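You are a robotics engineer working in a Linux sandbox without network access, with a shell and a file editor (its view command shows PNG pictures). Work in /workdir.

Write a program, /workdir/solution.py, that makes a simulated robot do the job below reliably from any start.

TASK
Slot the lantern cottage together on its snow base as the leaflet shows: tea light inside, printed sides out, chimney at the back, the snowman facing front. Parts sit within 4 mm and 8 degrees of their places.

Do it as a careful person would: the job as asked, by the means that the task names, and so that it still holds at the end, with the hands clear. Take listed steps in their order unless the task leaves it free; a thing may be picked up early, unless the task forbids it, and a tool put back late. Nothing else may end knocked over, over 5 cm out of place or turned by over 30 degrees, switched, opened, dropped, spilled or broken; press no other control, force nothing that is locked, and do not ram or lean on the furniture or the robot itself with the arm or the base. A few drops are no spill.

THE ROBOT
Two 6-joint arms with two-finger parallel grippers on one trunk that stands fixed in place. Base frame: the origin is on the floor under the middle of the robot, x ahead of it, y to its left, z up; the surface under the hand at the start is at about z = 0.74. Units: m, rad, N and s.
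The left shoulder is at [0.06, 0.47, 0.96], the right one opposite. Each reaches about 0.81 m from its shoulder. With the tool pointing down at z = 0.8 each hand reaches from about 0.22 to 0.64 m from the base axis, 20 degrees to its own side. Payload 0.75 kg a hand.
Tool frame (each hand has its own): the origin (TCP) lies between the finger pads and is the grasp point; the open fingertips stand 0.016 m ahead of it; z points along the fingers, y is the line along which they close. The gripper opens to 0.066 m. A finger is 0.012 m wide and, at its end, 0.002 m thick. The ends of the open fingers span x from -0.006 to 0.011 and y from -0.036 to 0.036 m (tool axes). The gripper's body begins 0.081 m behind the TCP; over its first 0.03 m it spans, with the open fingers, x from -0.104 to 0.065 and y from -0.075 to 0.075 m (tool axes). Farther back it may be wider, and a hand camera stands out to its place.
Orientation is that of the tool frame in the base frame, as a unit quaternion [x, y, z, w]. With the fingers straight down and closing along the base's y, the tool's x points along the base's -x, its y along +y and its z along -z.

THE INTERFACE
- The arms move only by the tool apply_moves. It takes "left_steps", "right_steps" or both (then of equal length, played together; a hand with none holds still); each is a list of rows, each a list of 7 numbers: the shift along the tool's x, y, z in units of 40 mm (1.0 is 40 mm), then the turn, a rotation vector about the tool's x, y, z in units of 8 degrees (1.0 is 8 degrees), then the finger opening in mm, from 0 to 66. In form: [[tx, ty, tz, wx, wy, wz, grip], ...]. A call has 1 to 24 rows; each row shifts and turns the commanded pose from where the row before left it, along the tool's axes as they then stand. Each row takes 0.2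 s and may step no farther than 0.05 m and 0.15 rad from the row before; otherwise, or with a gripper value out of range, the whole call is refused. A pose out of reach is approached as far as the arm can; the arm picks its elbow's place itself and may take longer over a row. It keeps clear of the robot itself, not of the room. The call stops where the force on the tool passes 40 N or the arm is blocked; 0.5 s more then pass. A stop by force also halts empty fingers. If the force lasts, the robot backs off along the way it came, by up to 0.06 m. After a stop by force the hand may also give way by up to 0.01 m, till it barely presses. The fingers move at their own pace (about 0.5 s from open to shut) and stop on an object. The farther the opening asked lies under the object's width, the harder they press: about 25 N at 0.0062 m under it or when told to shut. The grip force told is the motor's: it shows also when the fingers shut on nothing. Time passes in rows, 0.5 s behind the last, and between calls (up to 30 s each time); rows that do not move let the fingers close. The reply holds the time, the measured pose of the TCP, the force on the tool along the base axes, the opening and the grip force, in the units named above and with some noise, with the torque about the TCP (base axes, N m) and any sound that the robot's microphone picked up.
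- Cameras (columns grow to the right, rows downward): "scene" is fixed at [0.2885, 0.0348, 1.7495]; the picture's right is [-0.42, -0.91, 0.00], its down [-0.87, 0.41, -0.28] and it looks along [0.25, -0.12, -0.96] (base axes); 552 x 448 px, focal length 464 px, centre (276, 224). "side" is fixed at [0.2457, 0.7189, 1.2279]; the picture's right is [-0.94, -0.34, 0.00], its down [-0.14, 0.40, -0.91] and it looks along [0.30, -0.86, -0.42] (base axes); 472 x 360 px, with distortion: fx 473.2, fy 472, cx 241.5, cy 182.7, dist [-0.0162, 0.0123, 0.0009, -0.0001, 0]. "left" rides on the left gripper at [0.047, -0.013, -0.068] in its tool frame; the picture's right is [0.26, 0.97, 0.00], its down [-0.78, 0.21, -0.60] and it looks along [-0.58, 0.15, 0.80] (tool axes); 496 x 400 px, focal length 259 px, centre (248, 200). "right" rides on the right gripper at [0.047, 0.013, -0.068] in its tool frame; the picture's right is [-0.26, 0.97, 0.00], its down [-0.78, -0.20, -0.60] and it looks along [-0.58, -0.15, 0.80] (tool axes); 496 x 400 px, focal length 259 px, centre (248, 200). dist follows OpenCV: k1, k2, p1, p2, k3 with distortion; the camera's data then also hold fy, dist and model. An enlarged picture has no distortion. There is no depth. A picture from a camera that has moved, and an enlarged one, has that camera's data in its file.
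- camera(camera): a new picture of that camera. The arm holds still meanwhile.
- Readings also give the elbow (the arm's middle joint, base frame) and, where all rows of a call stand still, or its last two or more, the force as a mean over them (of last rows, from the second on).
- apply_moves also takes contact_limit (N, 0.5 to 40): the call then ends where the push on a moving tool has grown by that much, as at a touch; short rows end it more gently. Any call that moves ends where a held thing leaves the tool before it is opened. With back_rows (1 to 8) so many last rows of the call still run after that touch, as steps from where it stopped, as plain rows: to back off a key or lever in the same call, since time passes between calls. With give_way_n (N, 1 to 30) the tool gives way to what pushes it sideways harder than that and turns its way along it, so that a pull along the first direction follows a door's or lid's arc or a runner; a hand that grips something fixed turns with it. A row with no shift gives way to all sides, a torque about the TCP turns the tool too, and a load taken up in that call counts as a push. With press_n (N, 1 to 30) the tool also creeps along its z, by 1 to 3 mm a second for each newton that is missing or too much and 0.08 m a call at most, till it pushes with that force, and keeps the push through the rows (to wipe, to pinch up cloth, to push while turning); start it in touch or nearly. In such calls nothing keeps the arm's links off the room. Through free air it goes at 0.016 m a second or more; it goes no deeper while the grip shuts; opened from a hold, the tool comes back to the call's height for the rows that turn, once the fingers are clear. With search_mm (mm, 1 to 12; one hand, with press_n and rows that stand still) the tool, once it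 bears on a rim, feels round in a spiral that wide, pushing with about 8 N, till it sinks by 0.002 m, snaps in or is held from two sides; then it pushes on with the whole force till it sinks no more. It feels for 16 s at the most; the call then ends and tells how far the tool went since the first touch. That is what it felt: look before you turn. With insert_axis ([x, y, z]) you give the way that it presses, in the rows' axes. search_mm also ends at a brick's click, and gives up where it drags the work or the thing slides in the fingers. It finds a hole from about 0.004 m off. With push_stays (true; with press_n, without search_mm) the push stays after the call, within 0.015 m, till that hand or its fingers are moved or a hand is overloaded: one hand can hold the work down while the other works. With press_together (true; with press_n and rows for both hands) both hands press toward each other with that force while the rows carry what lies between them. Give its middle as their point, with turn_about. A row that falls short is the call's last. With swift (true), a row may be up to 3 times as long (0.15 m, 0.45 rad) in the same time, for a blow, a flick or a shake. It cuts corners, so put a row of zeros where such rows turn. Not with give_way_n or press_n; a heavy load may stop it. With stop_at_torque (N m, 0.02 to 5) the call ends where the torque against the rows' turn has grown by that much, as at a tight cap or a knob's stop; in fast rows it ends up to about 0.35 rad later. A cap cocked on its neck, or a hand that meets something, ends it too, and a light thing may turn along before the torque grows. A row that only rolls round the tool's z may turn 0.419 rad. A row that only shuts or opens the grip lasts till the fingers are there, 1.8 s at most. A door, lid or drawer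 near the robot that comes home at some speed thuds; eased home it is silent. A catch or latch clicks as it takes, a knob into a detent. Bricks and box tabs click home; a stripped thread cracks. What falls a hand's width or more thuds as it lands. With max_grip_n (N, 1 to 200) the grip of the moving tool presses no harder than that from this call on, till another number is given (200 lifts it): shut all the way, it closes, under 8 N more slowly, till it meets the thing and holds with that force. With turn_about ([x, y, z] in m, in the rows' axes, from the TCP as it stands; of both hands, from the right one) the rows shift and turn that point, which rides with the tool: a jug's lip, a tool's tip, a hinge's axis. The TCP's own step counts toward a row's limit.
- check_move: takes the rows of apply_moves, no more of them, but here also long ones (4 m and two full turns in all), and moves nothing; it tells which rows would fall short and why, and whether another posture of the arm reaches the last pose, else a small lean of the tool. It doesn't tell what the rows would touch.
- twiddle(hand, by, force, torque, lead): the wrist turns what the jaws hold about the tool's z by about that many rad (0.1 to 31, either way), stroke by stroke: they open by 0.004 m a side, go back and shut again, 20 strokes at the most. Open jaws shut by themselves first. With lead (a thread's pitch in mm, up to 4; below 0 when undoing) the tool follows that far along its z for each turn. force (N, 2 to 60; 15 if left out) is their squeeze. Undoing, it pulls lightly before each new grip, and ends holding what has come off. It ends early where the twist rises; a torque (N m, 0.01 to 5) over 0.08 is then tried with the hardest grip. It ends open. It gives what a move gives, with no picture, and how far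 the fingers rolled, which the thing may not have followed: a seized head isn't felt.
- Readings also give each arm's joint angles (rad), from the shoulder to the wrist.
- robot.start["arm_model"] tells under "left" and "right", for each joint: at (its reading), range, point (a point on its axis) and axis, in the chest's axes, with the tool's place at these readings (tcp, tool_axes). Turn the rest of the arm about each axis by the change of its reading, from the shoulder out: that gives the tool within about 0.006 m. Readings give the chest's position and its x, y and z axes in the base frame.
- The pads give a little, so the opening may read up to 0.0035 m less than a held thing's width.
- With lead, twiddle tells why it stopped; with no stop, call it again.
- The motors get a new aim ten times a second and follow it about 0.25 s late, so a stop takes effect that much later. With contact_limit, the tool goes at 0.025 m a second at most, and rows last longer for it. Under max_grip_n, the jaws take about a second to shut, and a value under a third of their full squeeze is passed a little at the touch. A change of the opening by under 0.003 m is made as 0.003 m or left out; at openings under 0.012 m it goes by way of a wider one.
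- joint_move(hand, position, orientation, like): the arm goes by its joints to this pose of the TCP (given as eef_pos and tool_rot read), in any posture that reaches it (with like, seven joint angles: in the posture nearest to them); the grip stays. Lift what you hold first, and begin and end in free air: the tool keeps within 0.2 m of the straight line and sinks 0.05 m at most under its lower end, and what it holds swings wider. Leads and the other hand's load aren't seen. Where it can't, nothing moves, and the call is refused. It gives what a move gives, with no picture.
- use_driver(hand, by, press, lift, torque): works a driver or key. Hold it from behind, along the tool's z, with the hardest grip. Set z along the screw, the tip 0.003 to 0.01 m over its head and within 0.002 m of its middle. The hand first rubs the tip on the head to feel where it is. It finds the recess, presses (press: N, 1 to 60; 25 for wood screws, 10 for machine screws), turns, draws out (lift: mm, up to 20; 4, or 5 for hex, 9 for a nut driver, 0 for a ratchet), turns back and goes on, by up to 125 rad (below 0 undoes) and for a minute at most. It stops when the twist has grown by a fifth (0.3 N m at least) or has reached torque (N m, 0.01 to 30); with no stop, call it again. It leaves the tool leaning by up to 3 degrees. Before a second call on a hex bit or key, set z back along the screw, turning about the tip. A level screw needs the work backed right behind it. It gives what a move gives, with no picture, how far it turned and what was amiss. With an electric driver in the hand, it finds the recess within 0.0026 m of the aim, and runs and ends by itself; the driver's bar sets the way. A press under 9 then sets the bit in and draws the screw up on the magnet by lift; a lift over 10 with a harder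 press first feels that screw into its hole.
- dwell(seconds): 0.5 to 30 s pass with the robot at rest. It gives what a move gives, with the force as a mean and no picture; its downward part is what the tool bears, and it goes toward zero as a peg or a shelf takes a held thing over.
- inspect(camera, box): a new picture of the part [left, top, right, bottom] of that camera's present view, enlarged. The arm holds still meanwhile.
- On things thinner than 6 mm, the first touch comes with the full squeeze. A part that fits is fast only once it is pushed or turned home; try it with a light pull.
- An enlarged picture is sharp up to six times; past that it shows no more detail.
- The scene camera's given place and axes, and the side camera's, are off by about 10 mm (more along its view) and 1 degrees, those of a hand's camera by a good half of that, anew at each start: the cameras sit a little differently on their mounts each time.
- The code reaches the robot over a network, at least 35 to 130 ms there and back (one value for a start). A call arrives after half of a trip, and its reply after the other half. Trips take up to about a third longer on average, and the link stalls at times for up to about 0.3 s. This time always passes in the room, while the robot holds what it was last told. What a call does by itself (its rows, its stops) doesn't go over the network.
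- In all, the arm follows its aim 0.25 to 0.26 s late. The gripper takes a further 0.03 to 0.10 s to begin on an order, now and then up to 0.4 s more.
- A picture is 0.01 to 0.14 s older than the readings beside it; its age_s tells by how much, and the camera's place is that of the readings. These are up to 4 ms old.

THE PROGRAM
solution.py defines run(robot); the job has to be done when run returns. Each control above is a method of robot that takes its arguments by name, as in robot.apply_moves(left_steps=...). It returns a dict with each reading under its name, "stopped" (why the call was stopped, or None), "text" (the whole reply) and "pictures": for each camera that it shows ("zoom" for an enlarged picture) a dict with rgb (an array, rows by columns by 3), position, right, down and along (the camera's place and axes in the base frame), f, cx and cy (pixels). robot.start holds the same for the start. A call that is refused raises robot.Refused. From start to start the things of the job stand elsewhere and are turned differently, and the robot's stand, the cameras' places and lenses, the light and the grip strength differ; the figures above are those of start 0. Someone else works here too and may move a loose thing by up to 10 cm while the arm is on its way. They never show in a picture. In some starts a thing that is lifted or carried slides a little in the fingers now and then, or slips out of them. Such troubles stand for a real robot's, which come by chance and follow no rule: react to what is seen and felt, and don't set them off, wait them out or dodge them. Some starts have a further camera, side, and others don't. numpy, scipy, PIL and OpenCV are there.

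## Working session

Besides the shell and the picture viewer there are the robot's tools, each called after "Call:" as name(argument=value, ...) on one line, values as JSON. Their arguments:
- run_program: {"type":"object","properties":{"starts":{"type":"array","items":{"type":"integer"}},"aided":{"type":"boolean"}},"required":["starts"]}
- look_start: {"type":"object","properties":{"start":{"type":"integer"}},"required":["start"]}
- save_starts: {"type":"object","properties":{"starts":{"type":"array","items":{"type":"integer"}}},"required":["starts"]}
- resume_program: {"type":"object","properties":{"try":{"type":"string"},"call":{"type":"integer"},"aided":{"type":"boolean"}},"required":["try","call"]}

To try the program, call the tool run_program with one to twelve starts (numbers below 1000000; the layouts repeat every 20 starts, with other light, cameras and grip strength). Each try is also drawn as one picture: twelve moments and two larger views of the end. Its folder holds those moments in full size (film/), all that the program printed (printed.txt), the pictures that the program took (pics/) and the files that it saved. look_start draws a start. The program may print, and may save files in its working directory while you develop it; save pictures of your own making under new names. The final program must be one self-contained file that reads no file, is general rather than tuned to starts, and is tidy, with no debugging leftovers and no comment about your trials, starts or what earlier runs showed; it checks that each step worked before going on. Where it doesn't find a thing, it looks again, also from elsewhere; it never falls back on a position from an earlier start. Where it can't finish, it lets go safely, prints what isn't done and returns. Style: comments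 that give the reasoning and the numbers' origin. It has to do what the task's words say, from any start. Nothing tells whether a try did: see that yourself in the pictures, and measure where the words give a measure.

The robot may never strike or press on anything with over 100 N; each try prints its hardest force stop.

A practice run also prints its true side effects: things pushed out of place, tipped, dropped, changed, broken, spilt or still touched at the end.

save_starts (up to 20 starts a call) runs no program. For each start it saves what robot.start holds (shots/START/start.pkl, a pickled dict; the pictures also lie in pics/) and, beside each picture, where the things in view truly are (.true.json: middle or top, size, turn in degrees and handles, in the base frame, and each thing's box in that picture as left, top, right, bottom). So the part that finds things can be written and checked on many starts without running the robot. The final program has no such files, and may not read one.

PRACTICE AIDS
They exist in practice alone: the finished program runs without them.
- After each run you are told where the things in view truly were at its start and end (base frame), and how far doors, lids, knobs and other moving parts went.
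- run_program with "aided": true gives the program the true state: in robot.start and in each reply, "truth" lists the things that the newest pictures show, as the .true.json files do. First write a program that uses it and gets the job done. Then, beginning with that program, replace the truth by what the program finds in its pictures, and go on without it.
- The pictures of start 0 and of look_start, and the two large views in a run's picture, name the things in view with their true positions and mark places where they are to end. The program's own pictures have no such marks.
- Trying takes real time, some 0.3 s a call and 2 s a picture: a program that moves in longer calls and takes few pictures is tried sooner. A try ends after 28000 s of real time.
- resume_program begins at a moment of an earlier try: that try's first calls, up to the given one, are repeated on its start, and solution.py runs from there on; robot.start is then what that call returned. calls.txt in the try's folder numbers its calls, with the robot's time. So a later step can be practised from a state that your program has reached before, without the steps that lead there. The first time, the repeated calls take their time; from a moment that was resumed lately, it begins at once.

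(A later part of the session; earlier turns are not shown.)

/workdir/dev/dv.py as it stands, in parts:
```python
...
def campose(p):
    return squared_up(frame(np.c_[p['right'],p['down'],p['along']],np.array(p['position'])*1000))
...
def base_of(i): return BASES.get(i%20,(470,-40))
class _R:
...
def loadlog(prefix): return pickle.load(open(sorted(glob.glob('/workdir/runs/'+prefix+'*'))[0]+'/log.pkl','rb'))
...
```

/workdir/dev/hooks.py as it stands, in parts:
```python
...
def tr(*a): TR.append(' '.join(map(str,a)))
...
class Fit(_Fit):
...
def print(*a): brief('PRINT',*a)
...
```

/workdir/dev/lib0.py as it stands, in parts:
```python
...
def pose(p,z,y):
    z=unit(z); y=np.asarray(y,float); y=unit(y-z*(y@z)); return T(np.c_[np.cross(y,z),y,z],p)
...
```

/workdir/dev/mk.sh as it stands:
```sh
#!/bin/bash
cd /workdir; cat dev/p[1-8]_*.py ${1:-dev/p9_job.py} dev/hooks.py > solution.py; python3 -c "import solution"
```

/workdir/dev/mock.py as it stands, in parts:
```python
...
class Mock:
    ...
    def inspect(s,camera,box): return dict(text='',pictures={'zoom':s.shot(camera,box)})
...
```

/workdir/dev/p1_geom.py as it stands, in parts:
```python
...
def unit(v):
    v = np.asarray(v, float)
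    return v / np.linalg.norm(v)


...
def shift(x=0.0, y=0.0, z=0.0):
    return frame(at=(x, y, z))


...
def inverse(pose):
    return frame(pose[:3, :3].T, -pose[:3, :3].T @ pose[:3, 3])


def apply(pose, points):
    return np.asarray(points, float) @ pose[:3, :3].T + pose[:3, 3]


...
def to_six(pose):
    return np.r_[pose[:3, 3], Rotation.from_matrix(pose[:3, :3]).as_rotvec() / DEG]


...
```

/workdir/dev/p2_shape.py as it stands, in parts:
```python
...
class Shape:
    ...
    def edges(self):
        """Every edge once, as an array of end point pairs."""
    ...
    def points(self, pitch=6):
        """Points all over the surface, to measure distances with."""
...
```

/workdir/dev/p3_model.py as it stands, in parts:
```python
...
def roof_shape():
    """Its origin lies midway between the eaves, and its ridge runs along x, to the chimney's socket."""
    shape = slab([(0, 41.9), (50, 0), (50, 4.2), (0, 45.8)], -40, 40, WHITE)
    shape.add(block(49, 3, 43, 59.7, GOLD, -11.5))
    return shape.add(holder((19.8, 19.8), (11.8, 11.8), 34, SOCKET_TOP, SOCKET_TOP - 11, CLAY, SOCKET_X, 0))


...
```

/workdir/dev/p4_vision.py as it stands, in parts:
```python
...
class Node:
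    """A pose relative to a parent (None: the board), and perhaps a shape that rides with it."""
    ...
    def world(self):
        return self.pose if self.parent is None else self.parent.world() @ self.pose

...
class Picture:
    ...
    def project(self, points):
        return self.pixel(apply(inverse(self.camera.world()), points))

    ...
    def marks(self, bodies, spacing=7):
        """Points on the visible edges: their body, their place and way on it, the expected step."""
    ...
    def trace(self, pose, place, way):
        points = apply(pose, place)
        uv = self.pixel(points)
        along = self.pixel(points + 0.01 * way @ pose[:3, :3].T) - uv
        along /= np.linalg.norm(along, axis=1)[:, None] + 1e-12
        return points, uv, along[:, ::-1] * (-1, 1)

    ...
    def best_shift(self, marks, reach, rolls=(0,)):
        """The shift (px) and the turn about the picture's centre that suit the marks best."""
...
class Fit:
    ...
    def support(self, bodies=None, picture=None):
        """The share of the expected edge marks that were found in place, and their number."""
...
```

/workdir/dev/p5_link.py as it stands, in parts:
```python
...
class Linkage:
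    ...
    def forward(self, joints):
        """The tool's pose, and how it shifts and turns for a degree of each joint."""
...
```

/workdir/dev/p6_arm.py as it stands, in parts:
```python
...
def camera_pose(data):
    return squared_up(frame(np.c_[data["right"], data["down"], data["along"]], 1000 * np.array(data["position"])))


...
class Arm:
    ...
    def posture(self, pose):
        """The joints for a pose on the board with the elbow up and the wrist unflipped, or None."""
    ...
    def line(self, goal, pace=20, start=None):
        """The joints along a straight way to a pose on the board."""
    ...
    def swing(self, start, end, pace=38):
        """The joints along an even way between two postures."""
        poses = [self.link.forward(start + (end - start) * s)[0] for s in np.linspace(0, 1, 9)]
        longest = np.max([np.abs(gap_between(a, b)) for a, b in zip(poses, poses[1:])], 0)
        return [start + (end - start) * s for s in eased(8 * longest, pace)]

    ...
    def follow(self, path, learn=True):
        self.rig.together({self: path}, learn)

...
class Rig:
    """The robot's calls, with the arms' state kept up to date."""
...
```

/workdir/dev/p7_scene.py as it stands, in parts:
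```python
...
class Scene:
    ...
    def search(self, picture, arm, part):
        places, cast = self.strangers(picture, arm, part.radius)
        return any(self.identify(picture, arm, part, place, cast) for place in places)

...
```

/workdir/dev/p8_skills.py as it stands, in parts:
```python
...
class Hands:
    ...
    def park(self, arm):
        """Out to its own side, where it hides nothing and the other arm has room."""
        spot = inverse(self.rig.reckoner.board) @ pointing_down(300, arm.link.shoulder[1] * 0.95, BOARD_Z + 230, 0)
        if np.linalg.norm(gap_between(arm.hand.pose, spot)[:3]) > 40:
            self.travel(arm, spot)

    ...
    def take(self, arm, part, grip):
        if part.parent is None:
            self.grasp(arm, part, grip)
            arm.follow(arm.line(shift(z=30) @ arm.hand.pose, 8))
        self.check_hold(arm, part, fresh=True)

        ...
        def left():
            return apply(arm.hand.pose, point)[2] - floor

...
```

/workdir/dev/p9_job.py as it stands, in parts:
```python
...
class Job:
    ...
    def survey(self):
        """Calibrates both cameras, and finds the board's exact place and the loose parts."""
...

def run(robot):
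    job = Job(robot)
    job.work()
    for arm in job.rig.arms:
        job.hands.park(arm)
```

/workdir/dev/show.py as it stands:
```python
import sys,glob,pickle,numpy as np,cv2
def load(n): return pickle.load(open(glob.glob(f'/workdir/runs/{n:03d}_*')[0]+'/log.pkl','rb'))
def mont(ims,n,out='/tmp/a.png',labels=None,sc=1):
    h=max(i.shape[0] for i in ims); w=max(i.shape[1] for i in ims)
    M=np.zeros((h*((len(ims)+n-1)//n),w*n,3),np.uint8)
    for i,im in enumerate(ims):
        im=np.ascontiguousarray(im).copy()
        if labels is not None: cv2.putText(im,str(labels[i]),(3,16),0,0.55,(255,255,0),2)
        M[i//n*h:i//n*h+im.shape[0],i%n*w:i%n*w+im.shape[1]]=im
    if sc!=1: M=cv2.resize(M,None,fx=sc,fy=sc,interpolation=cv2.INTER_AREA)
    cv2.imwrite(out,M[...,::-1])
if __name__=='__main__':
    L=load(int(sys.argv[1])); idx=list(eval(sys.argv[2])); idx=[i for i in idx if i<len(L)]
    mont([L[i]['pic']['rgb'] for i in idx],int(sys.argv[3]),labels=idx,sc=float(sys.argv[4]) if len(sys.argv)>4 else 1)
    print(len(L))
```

```bash
cd /workdir; cp dev/p9_job.py /tmp/p9.py; python3 - <<'E'
s=open('/workdir/dev/p9_job.py').read()
i=s.index('def run(robot):')
s=s[:i]+'''
def run(robot):
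    job=Job(robot); job.survey(); arm=job.rig.left; roof=job.parts['roof']; H=job.hands
    H.park(job.rig.right)
    grip=min(roof.grips,key=lambda g: abs((arm.posture(roof.world()@g) if arm.posture(roof.world()@g) is not None else np.full(6,999))[5]))
    H.take(arm,roof,grip)
    arm.follow(arm.line(shift(z=150)@arm.hand.pose,30))
    cam=camera_pose(robot.start['pictures']['side'])
    best=None
    for f in range(-110,111,10):
        for w in range(30,100,10):
            q=arm.joints.copy(); q[3]=f; q[4]=w; T=arm.link.forward(q)[0]
            d=unit(cam[:3,3]-T[:3,3]); uv=Picture(robot.start['pictures']['side'],Node(cam)).project(apply(T,[0,0,50]))
            if 40<uv[0]<430 and 40<uv[1]<320 and (best is None or d@T[:3,2]>best[0]): best=(d@T[:3,2],q)
    tr('best',best); q=best[1]
    for roll in (0,60,120):
        q2=q.copy(); q2[5]=q[5]-np.sign(q[5])*roll
        arm.follow(arm.swing(arm.joints,q2))
        P=Picture(robot.start['pictures']['side'],Node(cam)); uv=P.project(apply(job.rig.reckoner.board@roof.world(),[0,0,25]))
        box=[int(v) for v in (max(uv[0]-80,0),max(uv[1]-70,0),min(uv[0]+80,472),min(uv[1]+70,360))]
        r=robot.inspect(camera='side',box=box)['pictures']['zoom']
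        pickle.dump((r,job.rig.reckoner.board@roof.world()),open(f'u{roll}.pkl','wb'))
'''
open('/workdir/dev/x4.py','w').write(s)
E
bash dev/mk.sh dev/x4.py
```

```text
(no output)
```

Call:
run_program(starts=[13], aided=true)

```text
start 13: the program ran to its end; ended at 45 s after 31 calls; force stops 0; side effects: lc roof is still touched; picture: runs/028_start13/film.png
truly, at the start (base frame, m): back gable middle [0.6, 0.245, 0.807], turned -90.0 degrees; door gable middle [0.6, 0.14, 0.807], turned -90.0 degrees; side wall middle [0.52, 0.245, 0.788], turned -90.0 degrees; side wall middle [0.52, 0.15, 0.788], turned -90.0 degrees; tall fir foot middle [0.6, -0.225, 0.786], turned -90.0 degrees; tall fir top middle [0.6, -0.32, 0.801], turned -90.0 degrees; short fir foot middle [0.52, -0.225, 0.78], turned -90.0 degrees; short fir top middle [0.52, -0.32, 0.791], turned -90.0 degrees; picket fence middle [0.43, -0.23, 0.774], turned -90.0 degrees; snowman middle [0.43, -0.32, 0.783], turned -90.0 degrees; battery tea light middle [0.415, 0.125, 0.767], turned 90.0 degrees; snowy roof middle [0.42, 0.23, 0.78], turned -90.0 degrees; chimney middle [0.395, -0.11, 0.768], turned -90.0 degrees; snow base middle [0.52, -0.04, 0.759], turned -90.0 degrees; blue project board middle [0.5, -0.04, 0.751], turned -90.0 degrees
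truly, at the end (base frame, m): back gable middle [0.6, 0.245, 0.807], turned -90.0 degrees; door gable middle [0.6, 0.14, 0.807], turned -90.0 degrees; side wall middle [0.52, 0.245, 0.788], turned -90.0 degrees; side wall middle [0.52, 0.15, 0.788], turned -90.0 degrees; tall fir foot middle [0.6, -0.225, 0.786], turned -90.0 degrees; tall fir top middle [0.6, -0.32, 0.801], turned -90.0 degrees; short fir foot middle [0.52, -0.225, 0.78], turned -90.0 degrees; short fir top middle [0.52, -0.32, 0.791], turned -90.0 degrees; picket fence middle [0.43, -0.23, 0.774], turned -90.0 degrees; snowman middle [0.43, -0.32, 0.783], turned -90.0 degrees; battery tea light middle [0.415, 0.125, 0.767], turned 90.0 degrees; snowy roof middle [0.476, 0.364, 1.007], turned 150.0 degrees; chimney middle [0.395, -0.11, 0.768], turned -90.0 degrees; folded red t-shirt middle [0.495, 0.655, 0.771], turned -89.0 degrees; folded red t-shirt middle [0.505, 0.659, 0.75], turned -91.0 degrees

{'apply_moves': 59, 'camera': 5, 'inspect': 8} placed 0 real 84 cpu 11 sim 44 calls 31 pics 7
```

```bash
cd /workdir; python3 - <<'E'
exec(open('dev/dv.py').read())
ims=[]
for k in (0,60,120):
    r,P=pickle.load(open(f'runs/028_start13/u{k}.pkl','rb')); ims.append(r['rgb']); print(r['rgb'].shape,r['f'])
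mont(ims,3)
E
grep best runs/028_start13/trace.txt
```

```text
(357, 472, 3) 1135.1
(357, 472, 3) 1135.1
(357, 472, 3) 1135.1
best (np.float64(-0.021069055273213694), array([ 35.1,  15.2,  83.3, -40. ,  90. ,  31.6]))
```

View /tmp/a.png

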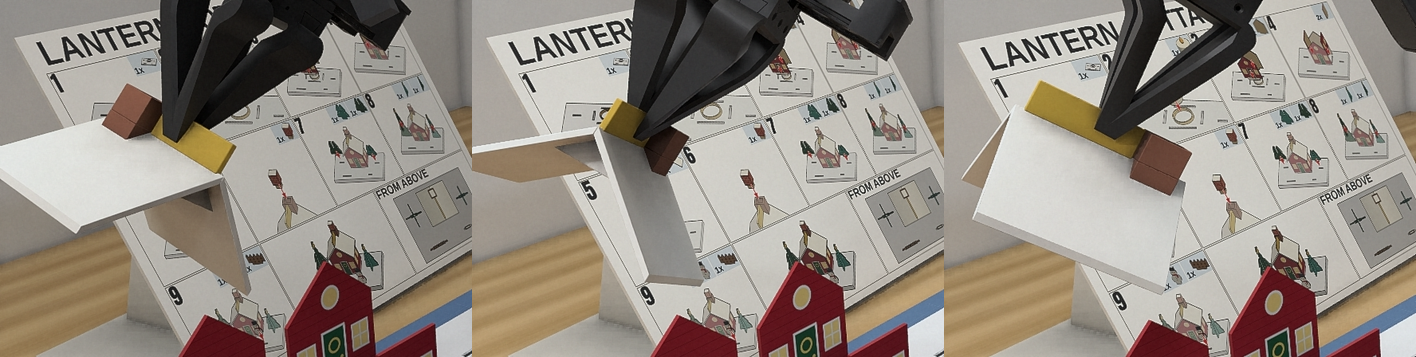

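```bash
cd /workdir; python3 - <<'E'
exec(open('dev/dv.py').read())
ims=[]
for k in (0,60):
    r,P=pickle.load(open(f'runs/028_start13/u{k}.pkl','rb'))
    cam=Node(campose(r)); pic=Picture(r,cam); roof=Node(P,shape=roof_shape())
    # coarse shift
    pic.backdrop=(120,120,120)
    mv,_,c=pic.best_shift(pic.marks([roof]),60)
    d=apply(inverse(cam.pose),P[:3,3])[2]
    roof.pose=shift(*(cam.pose[:3,:2]@mv*d/pic.f))@roof.pose
    f=Fit([pic],[roof],{roof:[10,10,10,4,4,4]},(16,10,6,4,3)); print(f.support())
    up=5; u0=pic.project(apply(roof.pose,[-30,0,30])).astype(int)-[70,60]
    im=cv2.resize(pic.rgb[u0[1]:u0[1]+140,u0[0]:u0[0]+140],None,fx=up,fy=up,interpolation=cv2.INTER_CUBIC)
    def L(a,b,col):
        p=[tuple(np.rint((pic.project(apply(roof.pose,np.array(q,float)))-u0+.5)*up).astype(int)) for q in (a,b)]; cv2.line(im,*p,col,1,cv2.LINE_AA)
    for e in roof.shape.edges():
        if (abs(e[:,0])==40).all() : L(*e,(255,0,255))
    pickle.dump((roof.pose,u0),open(f'/tmp/r{k}.pkl','wb'))
    ims.append(im)
mont(ims,2)
E
```

```text
(0.8378378378378378, 62)
(0.6428571428571429, 18)
```

View /tmp/a.png

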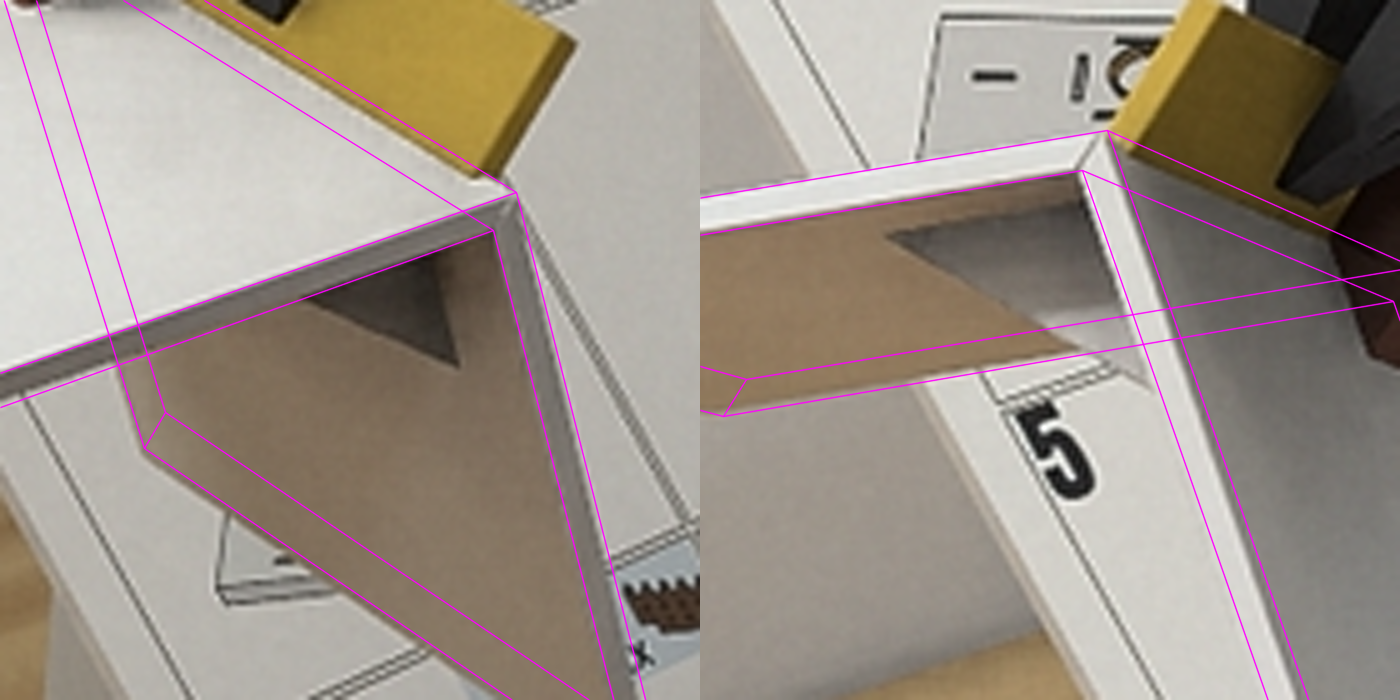

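```bash
cd /workdir; python3 - <<'E'
exec(open('dev/dv.py').read())
for k,pts in ((0,[(458,367),(437,255),(303,298)]),(60,[(187,235),(385,200),(378,348),(448,388)])):
    r,P=pickle.load(open(f'runs/028_start13/u{k}.pkl','rb')); pose,u0=pickle.load(open(f'/tmp/r{k}.pkl','rb'))
    cam=inverse(pose)@campose(r); pic=Picture(r,None)
    for p in pts:
        uv=np.array(p)/5+u0-.5; ray=cam[:3,:3]@np.r_[(uv-pic.centre)/pic.f,1]; o=cam[:3,3]
        out=[]
        for s in (1,-1):
            n=np.array([0,s*41.9/50,1]); t=(41.9-n@o)/(n@ray); out.append(o+t*ray)
        print(k,p,*out,[ (o+ray*(x-o[0])/ray[0]) for x in (-28,)])
E
```

```text
0 (458, 367) [-57.39  12.05  31.8 ] [-27.61 -16.33  28.22] [array([-28.  , -15.95,  28.26])]
0 (437, 255) [-40.64   4.67  37.99] [-29.15  -6.02  36.85] [array([-28.  ,  -7.1 ,  36.74])]
0 (303, 298) [-39.91  14.33  29.89] [ -2.22 -19.72  25.38] [array([-28.  ,   3.57,  28.47])]
60 (187, 235) [-27.66  16.41  28.15] [-90.46 -10.8   32.85] [array([-28.  ,  16.27,  28.17])]
60 (385, 200) [-28.18   3.26  39.17] [-42.03  -2.38  39.9 ] [array([-28.  ,   3.33,  39.16])]
60 (378, 348) [36.66 22.61 22.95] [-56.6 -14.2  30. ] [array([-28.  ,  -2.91,  27.84])]
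60 (448, 388) [63.82 25.09 20.88] [-42.7  -15.47  28.94] [array([-28.  ,  -9.87,  27.82])]
```

```bash
cd /workdir; for s in 0 2 11; do echo == $s; awk '/^seat.*chimney/{p=1} p{print} /sits.*chimney/{p=0}' runs/027_start$s/trace.txt | grep -E "settle|sink|^seat|sits|let_go" | cut -c1-190 | head -24; done
```

```text
== 0
seat c210 t357 chimney [ 49.2   0.4 129.2]
  settle c219 True [-0.5 -1.3 -5.9] [ 0.2  0.2 -1.8] [ 1.2 -1.   0.3] [ 1.1  0.5 -0. ] [ 0.4  0.9 -0.6]
  sink c220 8.6 -> [ 49.6  -0.8 127.9] F [-10.    7.8   4.4]
  settle c226 True [ 0.5 -1.4 -4.1] [ 0.3  0.4 -2.6] [-0.2 -0.3 -1.9] [ 0.2 -0.8  1.2]
  sink c227 6.8 -> [ 47.8   0.8 123.3] F [-9.   6.7 -0.3]
let_go c227 t380 err [ 1.1 -0.1 -4.2 -0.7 -0.8  0.5]
  sits c230 chimney True [ 0.6  0.3 -0.5 -0.1  0.7  0.3]
== 2
seat c228 t390 chimney [ 49.6  -0.1 129. ]
  settle c240 False [ 2.1 -0.4 -0.4] [-2.1  1.4 -1.2] [-1.5  0.8  0.4] [ 0.5 -1.4  0.8] [-0.3 -1.6 -0.3] [-1.9 -1.  -0.8]
  sink c241 8.8 -> [ 53.6  -0.  128.7] F [-4.5  2.3  8. ]
  settle c246 True [-1.2 -0.4 -0.5] [-0.2 -0.9 -1. ] [-0.6  0.  -0.3]
  sink c247 8.3 -> [ 51.6  -0.8 128.4] F [-3.1  2.5  7.1]
  settle c250 True [-0.4 -0.  -0.3]
  sink c251 8.3 -> [ 51.4  -0.4 128.4] F [-4.2  1.1  6. ]
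  settle c256 True [-2.  -0.1  0.2] [ 1.1 -0.3 -0.6] [-0.1  0.2 -0.2]
  sink c257 8.2 -> [ 49.8  -0.4 128.7] F [-3.8  1.8  6.1]
  settle c262 True [-1.1 -0.6 -0.4] [-1.1  0.  -2. ] [0.1 0.3 1.6]
  sink c263 6.4 -> [ 49.8  -1.6 128.3] F [-3.5  3.1  6.3]
  settle c268 True [-2.9 -0.1 -0.7] [-0.  -1.1 -0.5] [ 0.3  0.  -1.3]
  sink c269 9.0 -> [ 49.2   0.5 128.7] F [-4.4  2.5  5.9]
  settle c275 True [-0.8  0.1 -0.4] [-1.7 -0.4 -0.8] [-0.  -1.2  1.1] [-0.9  0.4 -0.1]
  sink c276 8.1 -> [ 51.6  -1.  124.6] F [-5.2  2.4  2.8]
let_go c276 t462 err [-2.1  1.1 -5.5 -0.3 -0.3 -0. ]
  sits c279 chimney True [-1.8  0.4 -0.5  0.1 -1.   0.1]
== 11
seat c183 t306 chimney [ 46.3   0.6 128.8]
  settle c189 True [-0.1  0.3 -0.8]
  sink c190 8.8 -> [ 45.3   0.8 124.2] F [-5.6  2.6  3.5]
let_go c190 t322 err [ 3.8 -0.9 -5.2  0.3  0.8 -0.4]
  sits c193 chimney True [ 1.5 -0.7 -0.3  0.5  0.8  0.1]
seat c466 t789 chimney [ 49.1   0.4 129.1]
  settle c473 True [-1.  -0.6 -4.6] [ 0.4 -0.2  0. ]
  sink c474 8.0 -> [ 48.1   0.3 125.1] F [-6.2  6.1 -0.4]
let_go c474 t804 err [ 1.2  0.3 -5.9 -0.3 -1.  -0.3]
  sits c477 chimney True [ 0.9  0.1 -0.5 -0.1  0.5 -0.4]
```

```bash
cd /workdir; python3 - <<'E'
exec(open('dev/dv.py').read())
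ims=[]
for i in (0,1,2,7,10,19):
    st=_R(i).start; d=st['pictures']['scene']; pic=Picture(d,Node(campose(d))); im=np.ascontiguousarray(pic.rgb).copy(); bx,by=base_of(i)
    for z,col in ((740,(255,0,255)),):
        a,b=pic.project(np.array([[bx-220,by-600,z],[bx+400,by-600,z]],float)); cv2.line(im,tuple(a.astype(int)),tuple(b.astype(int)),col,1)
    ims.append(im)
mont(ims,3,labels=(0,1,2,7,10,19),sc=.8)
E
```

```text
(no output)
```

View /tmp/a.png

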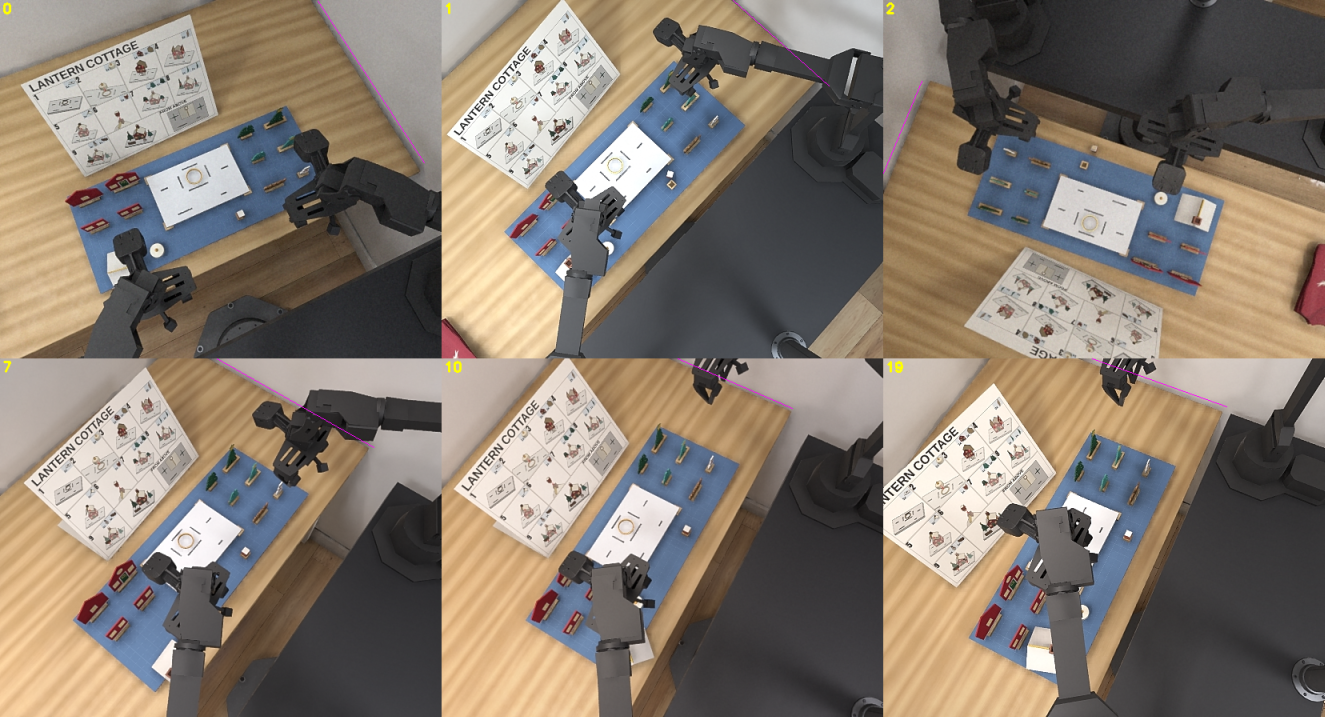

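```bash
cd /workdir; mkdir -p bak/b; cp dev/p[1-9]_*.py dev/hooks.py bak/b/; python3 - <<'E'
exec(open('dev/dv.py').read())
for i in range(20):
    rig=Rig(_R(i),np.eye(4)); a=rig.right
    print(i,np.round(apply(a.reading,a.wrist.shape.points())[:,1].min()-(base_of(i)[1]-600)),a.reading[:3,3].round(),rig.left.reading[:3,3].round(),'side' in _R(i).start['pictures'])
E
cat dev/mock.py
```

```text
0 356.0 [ 361. -209. 1047.] [ 328.  130. 1004.] True
1 270.0 [ 403. -296. 1028.] [ 338.  101. 1039.] True
2 320.0 [ 354. -296. 1048.] [ 286.   34. 1049.] True
3 349.0 [ 357. -217. 1071.] [333. 115. 992.] True
4 375.0 [ 297. -191. 1089.] [ 276.   85. 1060.] True
5 347.0 [ 356. -218. 1060.] [ 332.  121. 1047.] True
6 291.0 [ 394. -274. 1018.] [ 340.   95. 1010.] True
7 331.0 [ 365. -334. 1031.] [351.  17. 960.] True
8 360.0 [ 362. -206. 1000.] [ 334.  115. 1038.] True
9 313.0 [ 382. -253. 1019.] [ 333.  117. 1017.] True
10 259.0 [ 402. -406. 1086.] [347.  56. 961.] True
11 445.0 [ 262. -122. 1069.] [ 279.   75. 1054.] True
12 391.0 [ 307. -175. 1058.] [330. 125. 991.] True
13 339.0 [ 407. -227. 1015.] [330. 124. 996.] True
14 289.0 [ 400. -326. 1059.] [ 280.   70. 1056.] True
15 412.0 [ 364. -204.  999.] [338. 100. 984.] True
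16 360.0 [ 331. -256. 1070.] [346.  66. 995.] True
17 416.0 [ 320. -150. 1027.] [ 347.  692. 1059.] True
18 390.0 [ 306. -176. 1065.] [ 332.  120. 1004.] True
19 278.0 [ 403. -337. 1082.] [ 350.   42. 1007.] True
import sys,os,json,glob,pickle
src=open('/workdir/solution.py').read(); exec(compile(src,'solution.py','exec'))
BASES={0:(570,-40),1:(420,-40),2:(470,-90),3:(520,-40),7:(520,-140),10:(470,-140),13:(520,-40),18:(520,-40),14:(470,-90),16:(470,-90),15:(520,-90),17:(570,-40),19:(420,-90)}
def CUR(): return [l for l in ['- - - -']+TR if l[:4] in('gras','seat','slid','set_','- - ')][-1].split(' ',3)[3][:14]
class Refused(Exception): pass
class Mock:
    Refused=Refused
    def __init__(s,i):
        s.start=pickle.load(open(f'/workdir/shots/{i}/start.pkl','rb')); s.start.pop('truth',None); b=BASES.get(i,(470,-40)); s.t=0
        s.rig=Rig(s,shift(*b,750)); s.sc=Scene(s.rig); P=s.sc.parts; T={}; s.worst={}
        for f in glob.glob(f'/workdir/shots/{i}/pics/*.true.json'):
            for t in json.load(open(f))['things']: T[t['name']]=t
        for n,m in(('battery tea light','tea light'),('snowy roof','roof'),('chimney','chimney')):
            t=T[n]; p=P[m]; p.known=True; c=np.array(t['centre'])*1000-[*b,750]; rot=turn(Z_AXIS,t['yaw']+90)
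            if m=='roof': rot=turn(Y_AXIS,-t['tilt'])@rot
            if m=='chimney': rot=turn(Z_AXIS,{11:90,18:-14}.get(i,t['yaw']))@turn(Y_AXIS,{11:-90,18:-108}.get(i,t['tilt']))
            p.pose=shift(*c)@rot@shift(*-p.middle)
        s.aq={a:a.joints.copy() for a in s.rig.arms}; s.holding=None
    def reply(s):
        r=dict(t=s.t,stopped=None,text='')
        for a in s.rig.arms:
            T=a.link.forward(a.joints)[0]; q=np.zeros(7); q[a.link.used]=a.joints*DEG
            r.update({a.side+'_eef_pos':T[:3,3]/1000,a.side+'_tool_rot':Rotation.from_matrix(T[:3,:3]).as_quat(),a.side+'_joint angles':q,a.side+'_opening':a.opening/1000,a.side+'_contact_force':[0,0,0]})
        return r
    def apply_moves(s,left_steps=None,right_steps=None):
        n=len(left_steps or right_steps); assert 1<=n<=24; s.t+=.2*n+.6; P=s.sc.parts
        old={a:a.link.forward(a.joints)[0] for a in s.rig.arms}; sliding=all(12<a.opening<17 and a.grip==0 for a in s.rig.arms)
        for a,rows in zip(s.rig.arms,(left_steps,right_steps)):
            held=[p for p in P.values() if p.parent is a.hand]; tree=s.sc.obstacles(held) if rows else None
            for row in rows or []:
                six=np.multiply(row[:6],[40,40,40,8,8,8]); assert np.linalg.norm(six[:3])<=50 and np.linalg.norm(six[3:])<=8.59,six
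                a.aim=a.aim@to_pose(six); q=a.link.solve(a.aim,s.aq[a]); assert q is not None,'unreachable'
                assert ((q>a.link.limits[:,0])&(q<a.link.limits[:,1])).all(),q
                s.aq[a]=q; a.joints=np.clip(a.joints,q-a.sag-FRICTION,q-a.sag+FRICTION); a.hand.pose=s.rig.reckoner.hand_at(a,a.joints); a.grip=row[6]
                if not sliding:
                    w=min(room(tree,a.hand.pose,a.wrist.shape.points()),headroom(a.hand.pose,a.wrist.shape.points()))
                    if w<12: s.worst[CUR()]=min(s.worst.get(CUR(),99),int(w))
            if not rows or sliding and a.grip==0: continue
            if a.grip>0:
                for p in held:
                    p.attach(None)
                    e=p.error()
                    if np.abs(e[:2]).max()<4 and abs(e[2])<8: p.pose=shift(z=e[2])@p.pose
                    elif p.name=='chimney' and -.7<p.pose[2,2]<-.1: p.pose=shift(*p.pose[:2,3])@p.grounded(turn(Z_AXIS,heading(p.pose[:3,2]))@turn(Y_AXIS,90))
                    elif p.rests and p.pose[2,3]<10 and on_board(p.pose[:3,3]): p.pose=p.grounded(p.pose)
                a.opening=a.grip
            elif not held:
                d={p:np.linalg.norm(apply(inverse(a.hand.pose)@p.pose,p.shape.points())-[0,0,8],axis=1).min() for p in P.values()}; p=min(d,key=d.get)
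                if apply(a.hand.pose,[0,0,16])[2]<10 and p.name not in('tea light','chimney') or d[p]>14: a.opening=15
                else: p.attach(a.hand); a.opening={'tea light':35,'chimney':11.9}.get(p.name,2.5); a.opening+=6*(p.name=='chimney')
            for sg,t in zip((1,-1),a.tips): t.pose=shift(y=sg*a.opening/2)
        if sliding:
            d=np.mean([apply(a.link.forward(a.joints)[0],[0,0,11])-apply(old[a],[0,0,11]) for a in s.rig.arms],0); s.rig.reckoner.board=shift(*d[:2])@s.rig.reckoner.board
            for a in s.rig.arms: a.hand.pose=s.rig.reckoner.hand_at(a,a.joints)
        l,r=s.rig.arms; g=np.linalg.norm(l.hand.pose[:2,3]-r.hand.pose[:2,3])
        if g<230: s.worst['hands%d'%CALLS[0]]=round(g)
        return s.reply()
    def shot(s,side,box=None):
        a=s.rig.arms[side=='right']; d=dict(s.start['pictures'][side])
        if box: z=496/(box[2]-box[0]); d.update(f=d['f']*z,cx=(d['cx']-box[0])*z,cy=(d['cy']-box[1])*z)
        ids,o,p,c=Picture(d,a.camera).draw(s.sc.bodies(a)); d['rgb']=c[ids].clip(0,255).astype('u1'); return d
    def camera(s,camera): return dict(text='',pictures={camera:s.shot(camera)})
    def inspect(s,camera,box): return dict(text='',pictures={'zoom':s.shot(camera,box)})
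i=int(sys.argv[1]); os.makedirs(f'/workdir/runs/mock{i}_',exist_ok=True); os.chdir(f'/workdir/runs/mock{i}_'); m=Mock(i); run(m)
builtins.print('layout',i,'sim',int(m.t),'close',m.worst,'maxerr',np.max([np.abs(p.error()) for p in m.sc.parts.values()],0),[l.split('[')[1][:16] for l in TR if l.startswith('slide')])
```

```bash
cd /workdir; python3 - <<'E'
import re,glob,collections
D=collections.defaultdict(list)
for f in glob.glob('runs/02[2-47]_*/trace.txt'):
    L=open(f).read().split('\n')
    for i,l in enumerate(L):
        if l.startswith('let_go'):
            for m in L[i+1:i+5]:
                r=re.search(r'\| ([a-z ]+) (\d\.\d\d)/(\d+)',m)
                if r: D[r[1]].append(f'{r[2]}/{r[3]}'); break
for k,v in D.items(): print(k,sorted(v))
E
```

```text
tea light ['0.61/22', '0.63/24', '0.63/27', '0.80/20', '0.80/28']
door gable ['0.59/22', '0.63/24', '0.64/23', '0.67/22', '0.71/36', '0.72/23', '0.73/27', '0.74/26', '0.74/26', '0.77/30', '0.90/28', '0.94/31', '1.00/24', '1.00/26', '1.00/50']
back gable ['0.83/45', '0.84/48', '0.88/43', '0.88/45', '0.92/48', '0.93/50', '0.93/50', '0.94/64', '0.95/53', '0.95/55', '0.95/62', '0.99/68']
right wall ['0.56/29', '0.64/30', '0.66/31', '0.70/33', '0.98/40']
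left wall ['0.80/32', '0.81/42', '0.83/38', '0.89/39', '0.90/38', '0.95/35']
roof ['0.40/40', '0.48/29', '0.75/52', '0.79/59', '0.82/65', '0.86/59', '0.86/62', '0.93/69', '0.95/61', '0.96/70']
chimney ['0.54/14', '0.62/15', '0.66/19', '0.68/15', '0.73/19', '0.81/17', '0.81/17', '0.82/18']
tall fir foot ['0.87/34', '0.89/32', '0.89/33', '0.92/33']
short fir foot ['0.87/20', '0.89/16', '0.94/15', '1.00/21']
tall fir top ['0.79/27', '0.82/31', '0.83/25', '0.89/34']
short fir top ['0.75/30', '0.79/31', '0.82/36', '0.83/30']
snowman ['0.80/8', '0.89/17', '0.92/12']
fence ['0.89/33', '0.93/25', '1.00/24']
```

```bash
cd /workdir; grep -h "  slide" runs/027_start*/trace.txt; python3 - <<'E'
exec(open('dev/dv.py').read())
for s in (0,2,11):
    L=loadlog(f'027_start{s}')
    for i,e in enumerate(L):
        if e.get('measure',{}).get('part')=='chimney' and e['pic']['f']>500 and e['state']['parts']['chimney'][1]:
            a=e['state']['arms']['left']; print(s,i,a['joints'],a['sag'],to_six(a['hand']),a['reading'][:3,3]); break
E
```

```text
  slide c47 board [465.6 156.6 751.9  -0.1   0.1   1.9]
  slide c250 board [ 466.5 -234.5  748.1    0.1    0.3    1.3]
  slide c31 board [397.1  88.  749.5   0.2   0.   -0.6]
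  slide c216 board [ 397.3 -159.4  748.3    0.     0.    -0.8]
  slide c376 board [456.6 -43.4 747.7   0.1   0.1  -0.1]
  slide c396 board [394.   68.5 747.9   0.1   0.1  -0.9]
  slide c494 board [453.5 -36.4 747.3   0.1   0.2  -0.9]
  slide c53 board [408.8 100.9 748.3   0.1   0.2   1.5]
  slide c56 board [396.3  86.7 751.9   0.    0.   -0.8]
  slide c299 board [ 396.5 -167.   750.4   -0.    -0.    -0.8]
  slide c461 board [456.9 -95.9 749.7   0.    0.   -0.4]
0 60 [36.35 45.39 47.51 -3.71 88.12 38.  ] [-0.04 -1.51  1.58 -0.52 -0.74  0.22] [  50.32    0.99  164.4    -0.88 -179.39   -0.03] [511.9 153.6 913.8]
2 64 [ 23.26  41.42 101.82 110.59  77.53  33.5 ] [-0.31 -0.24 -0.59 -0.62 -0.07 -0.11] [ 49.02  10.08 155.97  69.94 -70.05  68.88] [450.5 103.5 911.6]
11 51 [ 23.47  40.15 102.87 110.3   76.4   31.61] [-0.67 -0.04 -0.24 -0.5  -0.26 -0.53] [ 45.47  13.03 158.72  70.26 -71.67  69.64] [447.5 103.3 914. ]
```

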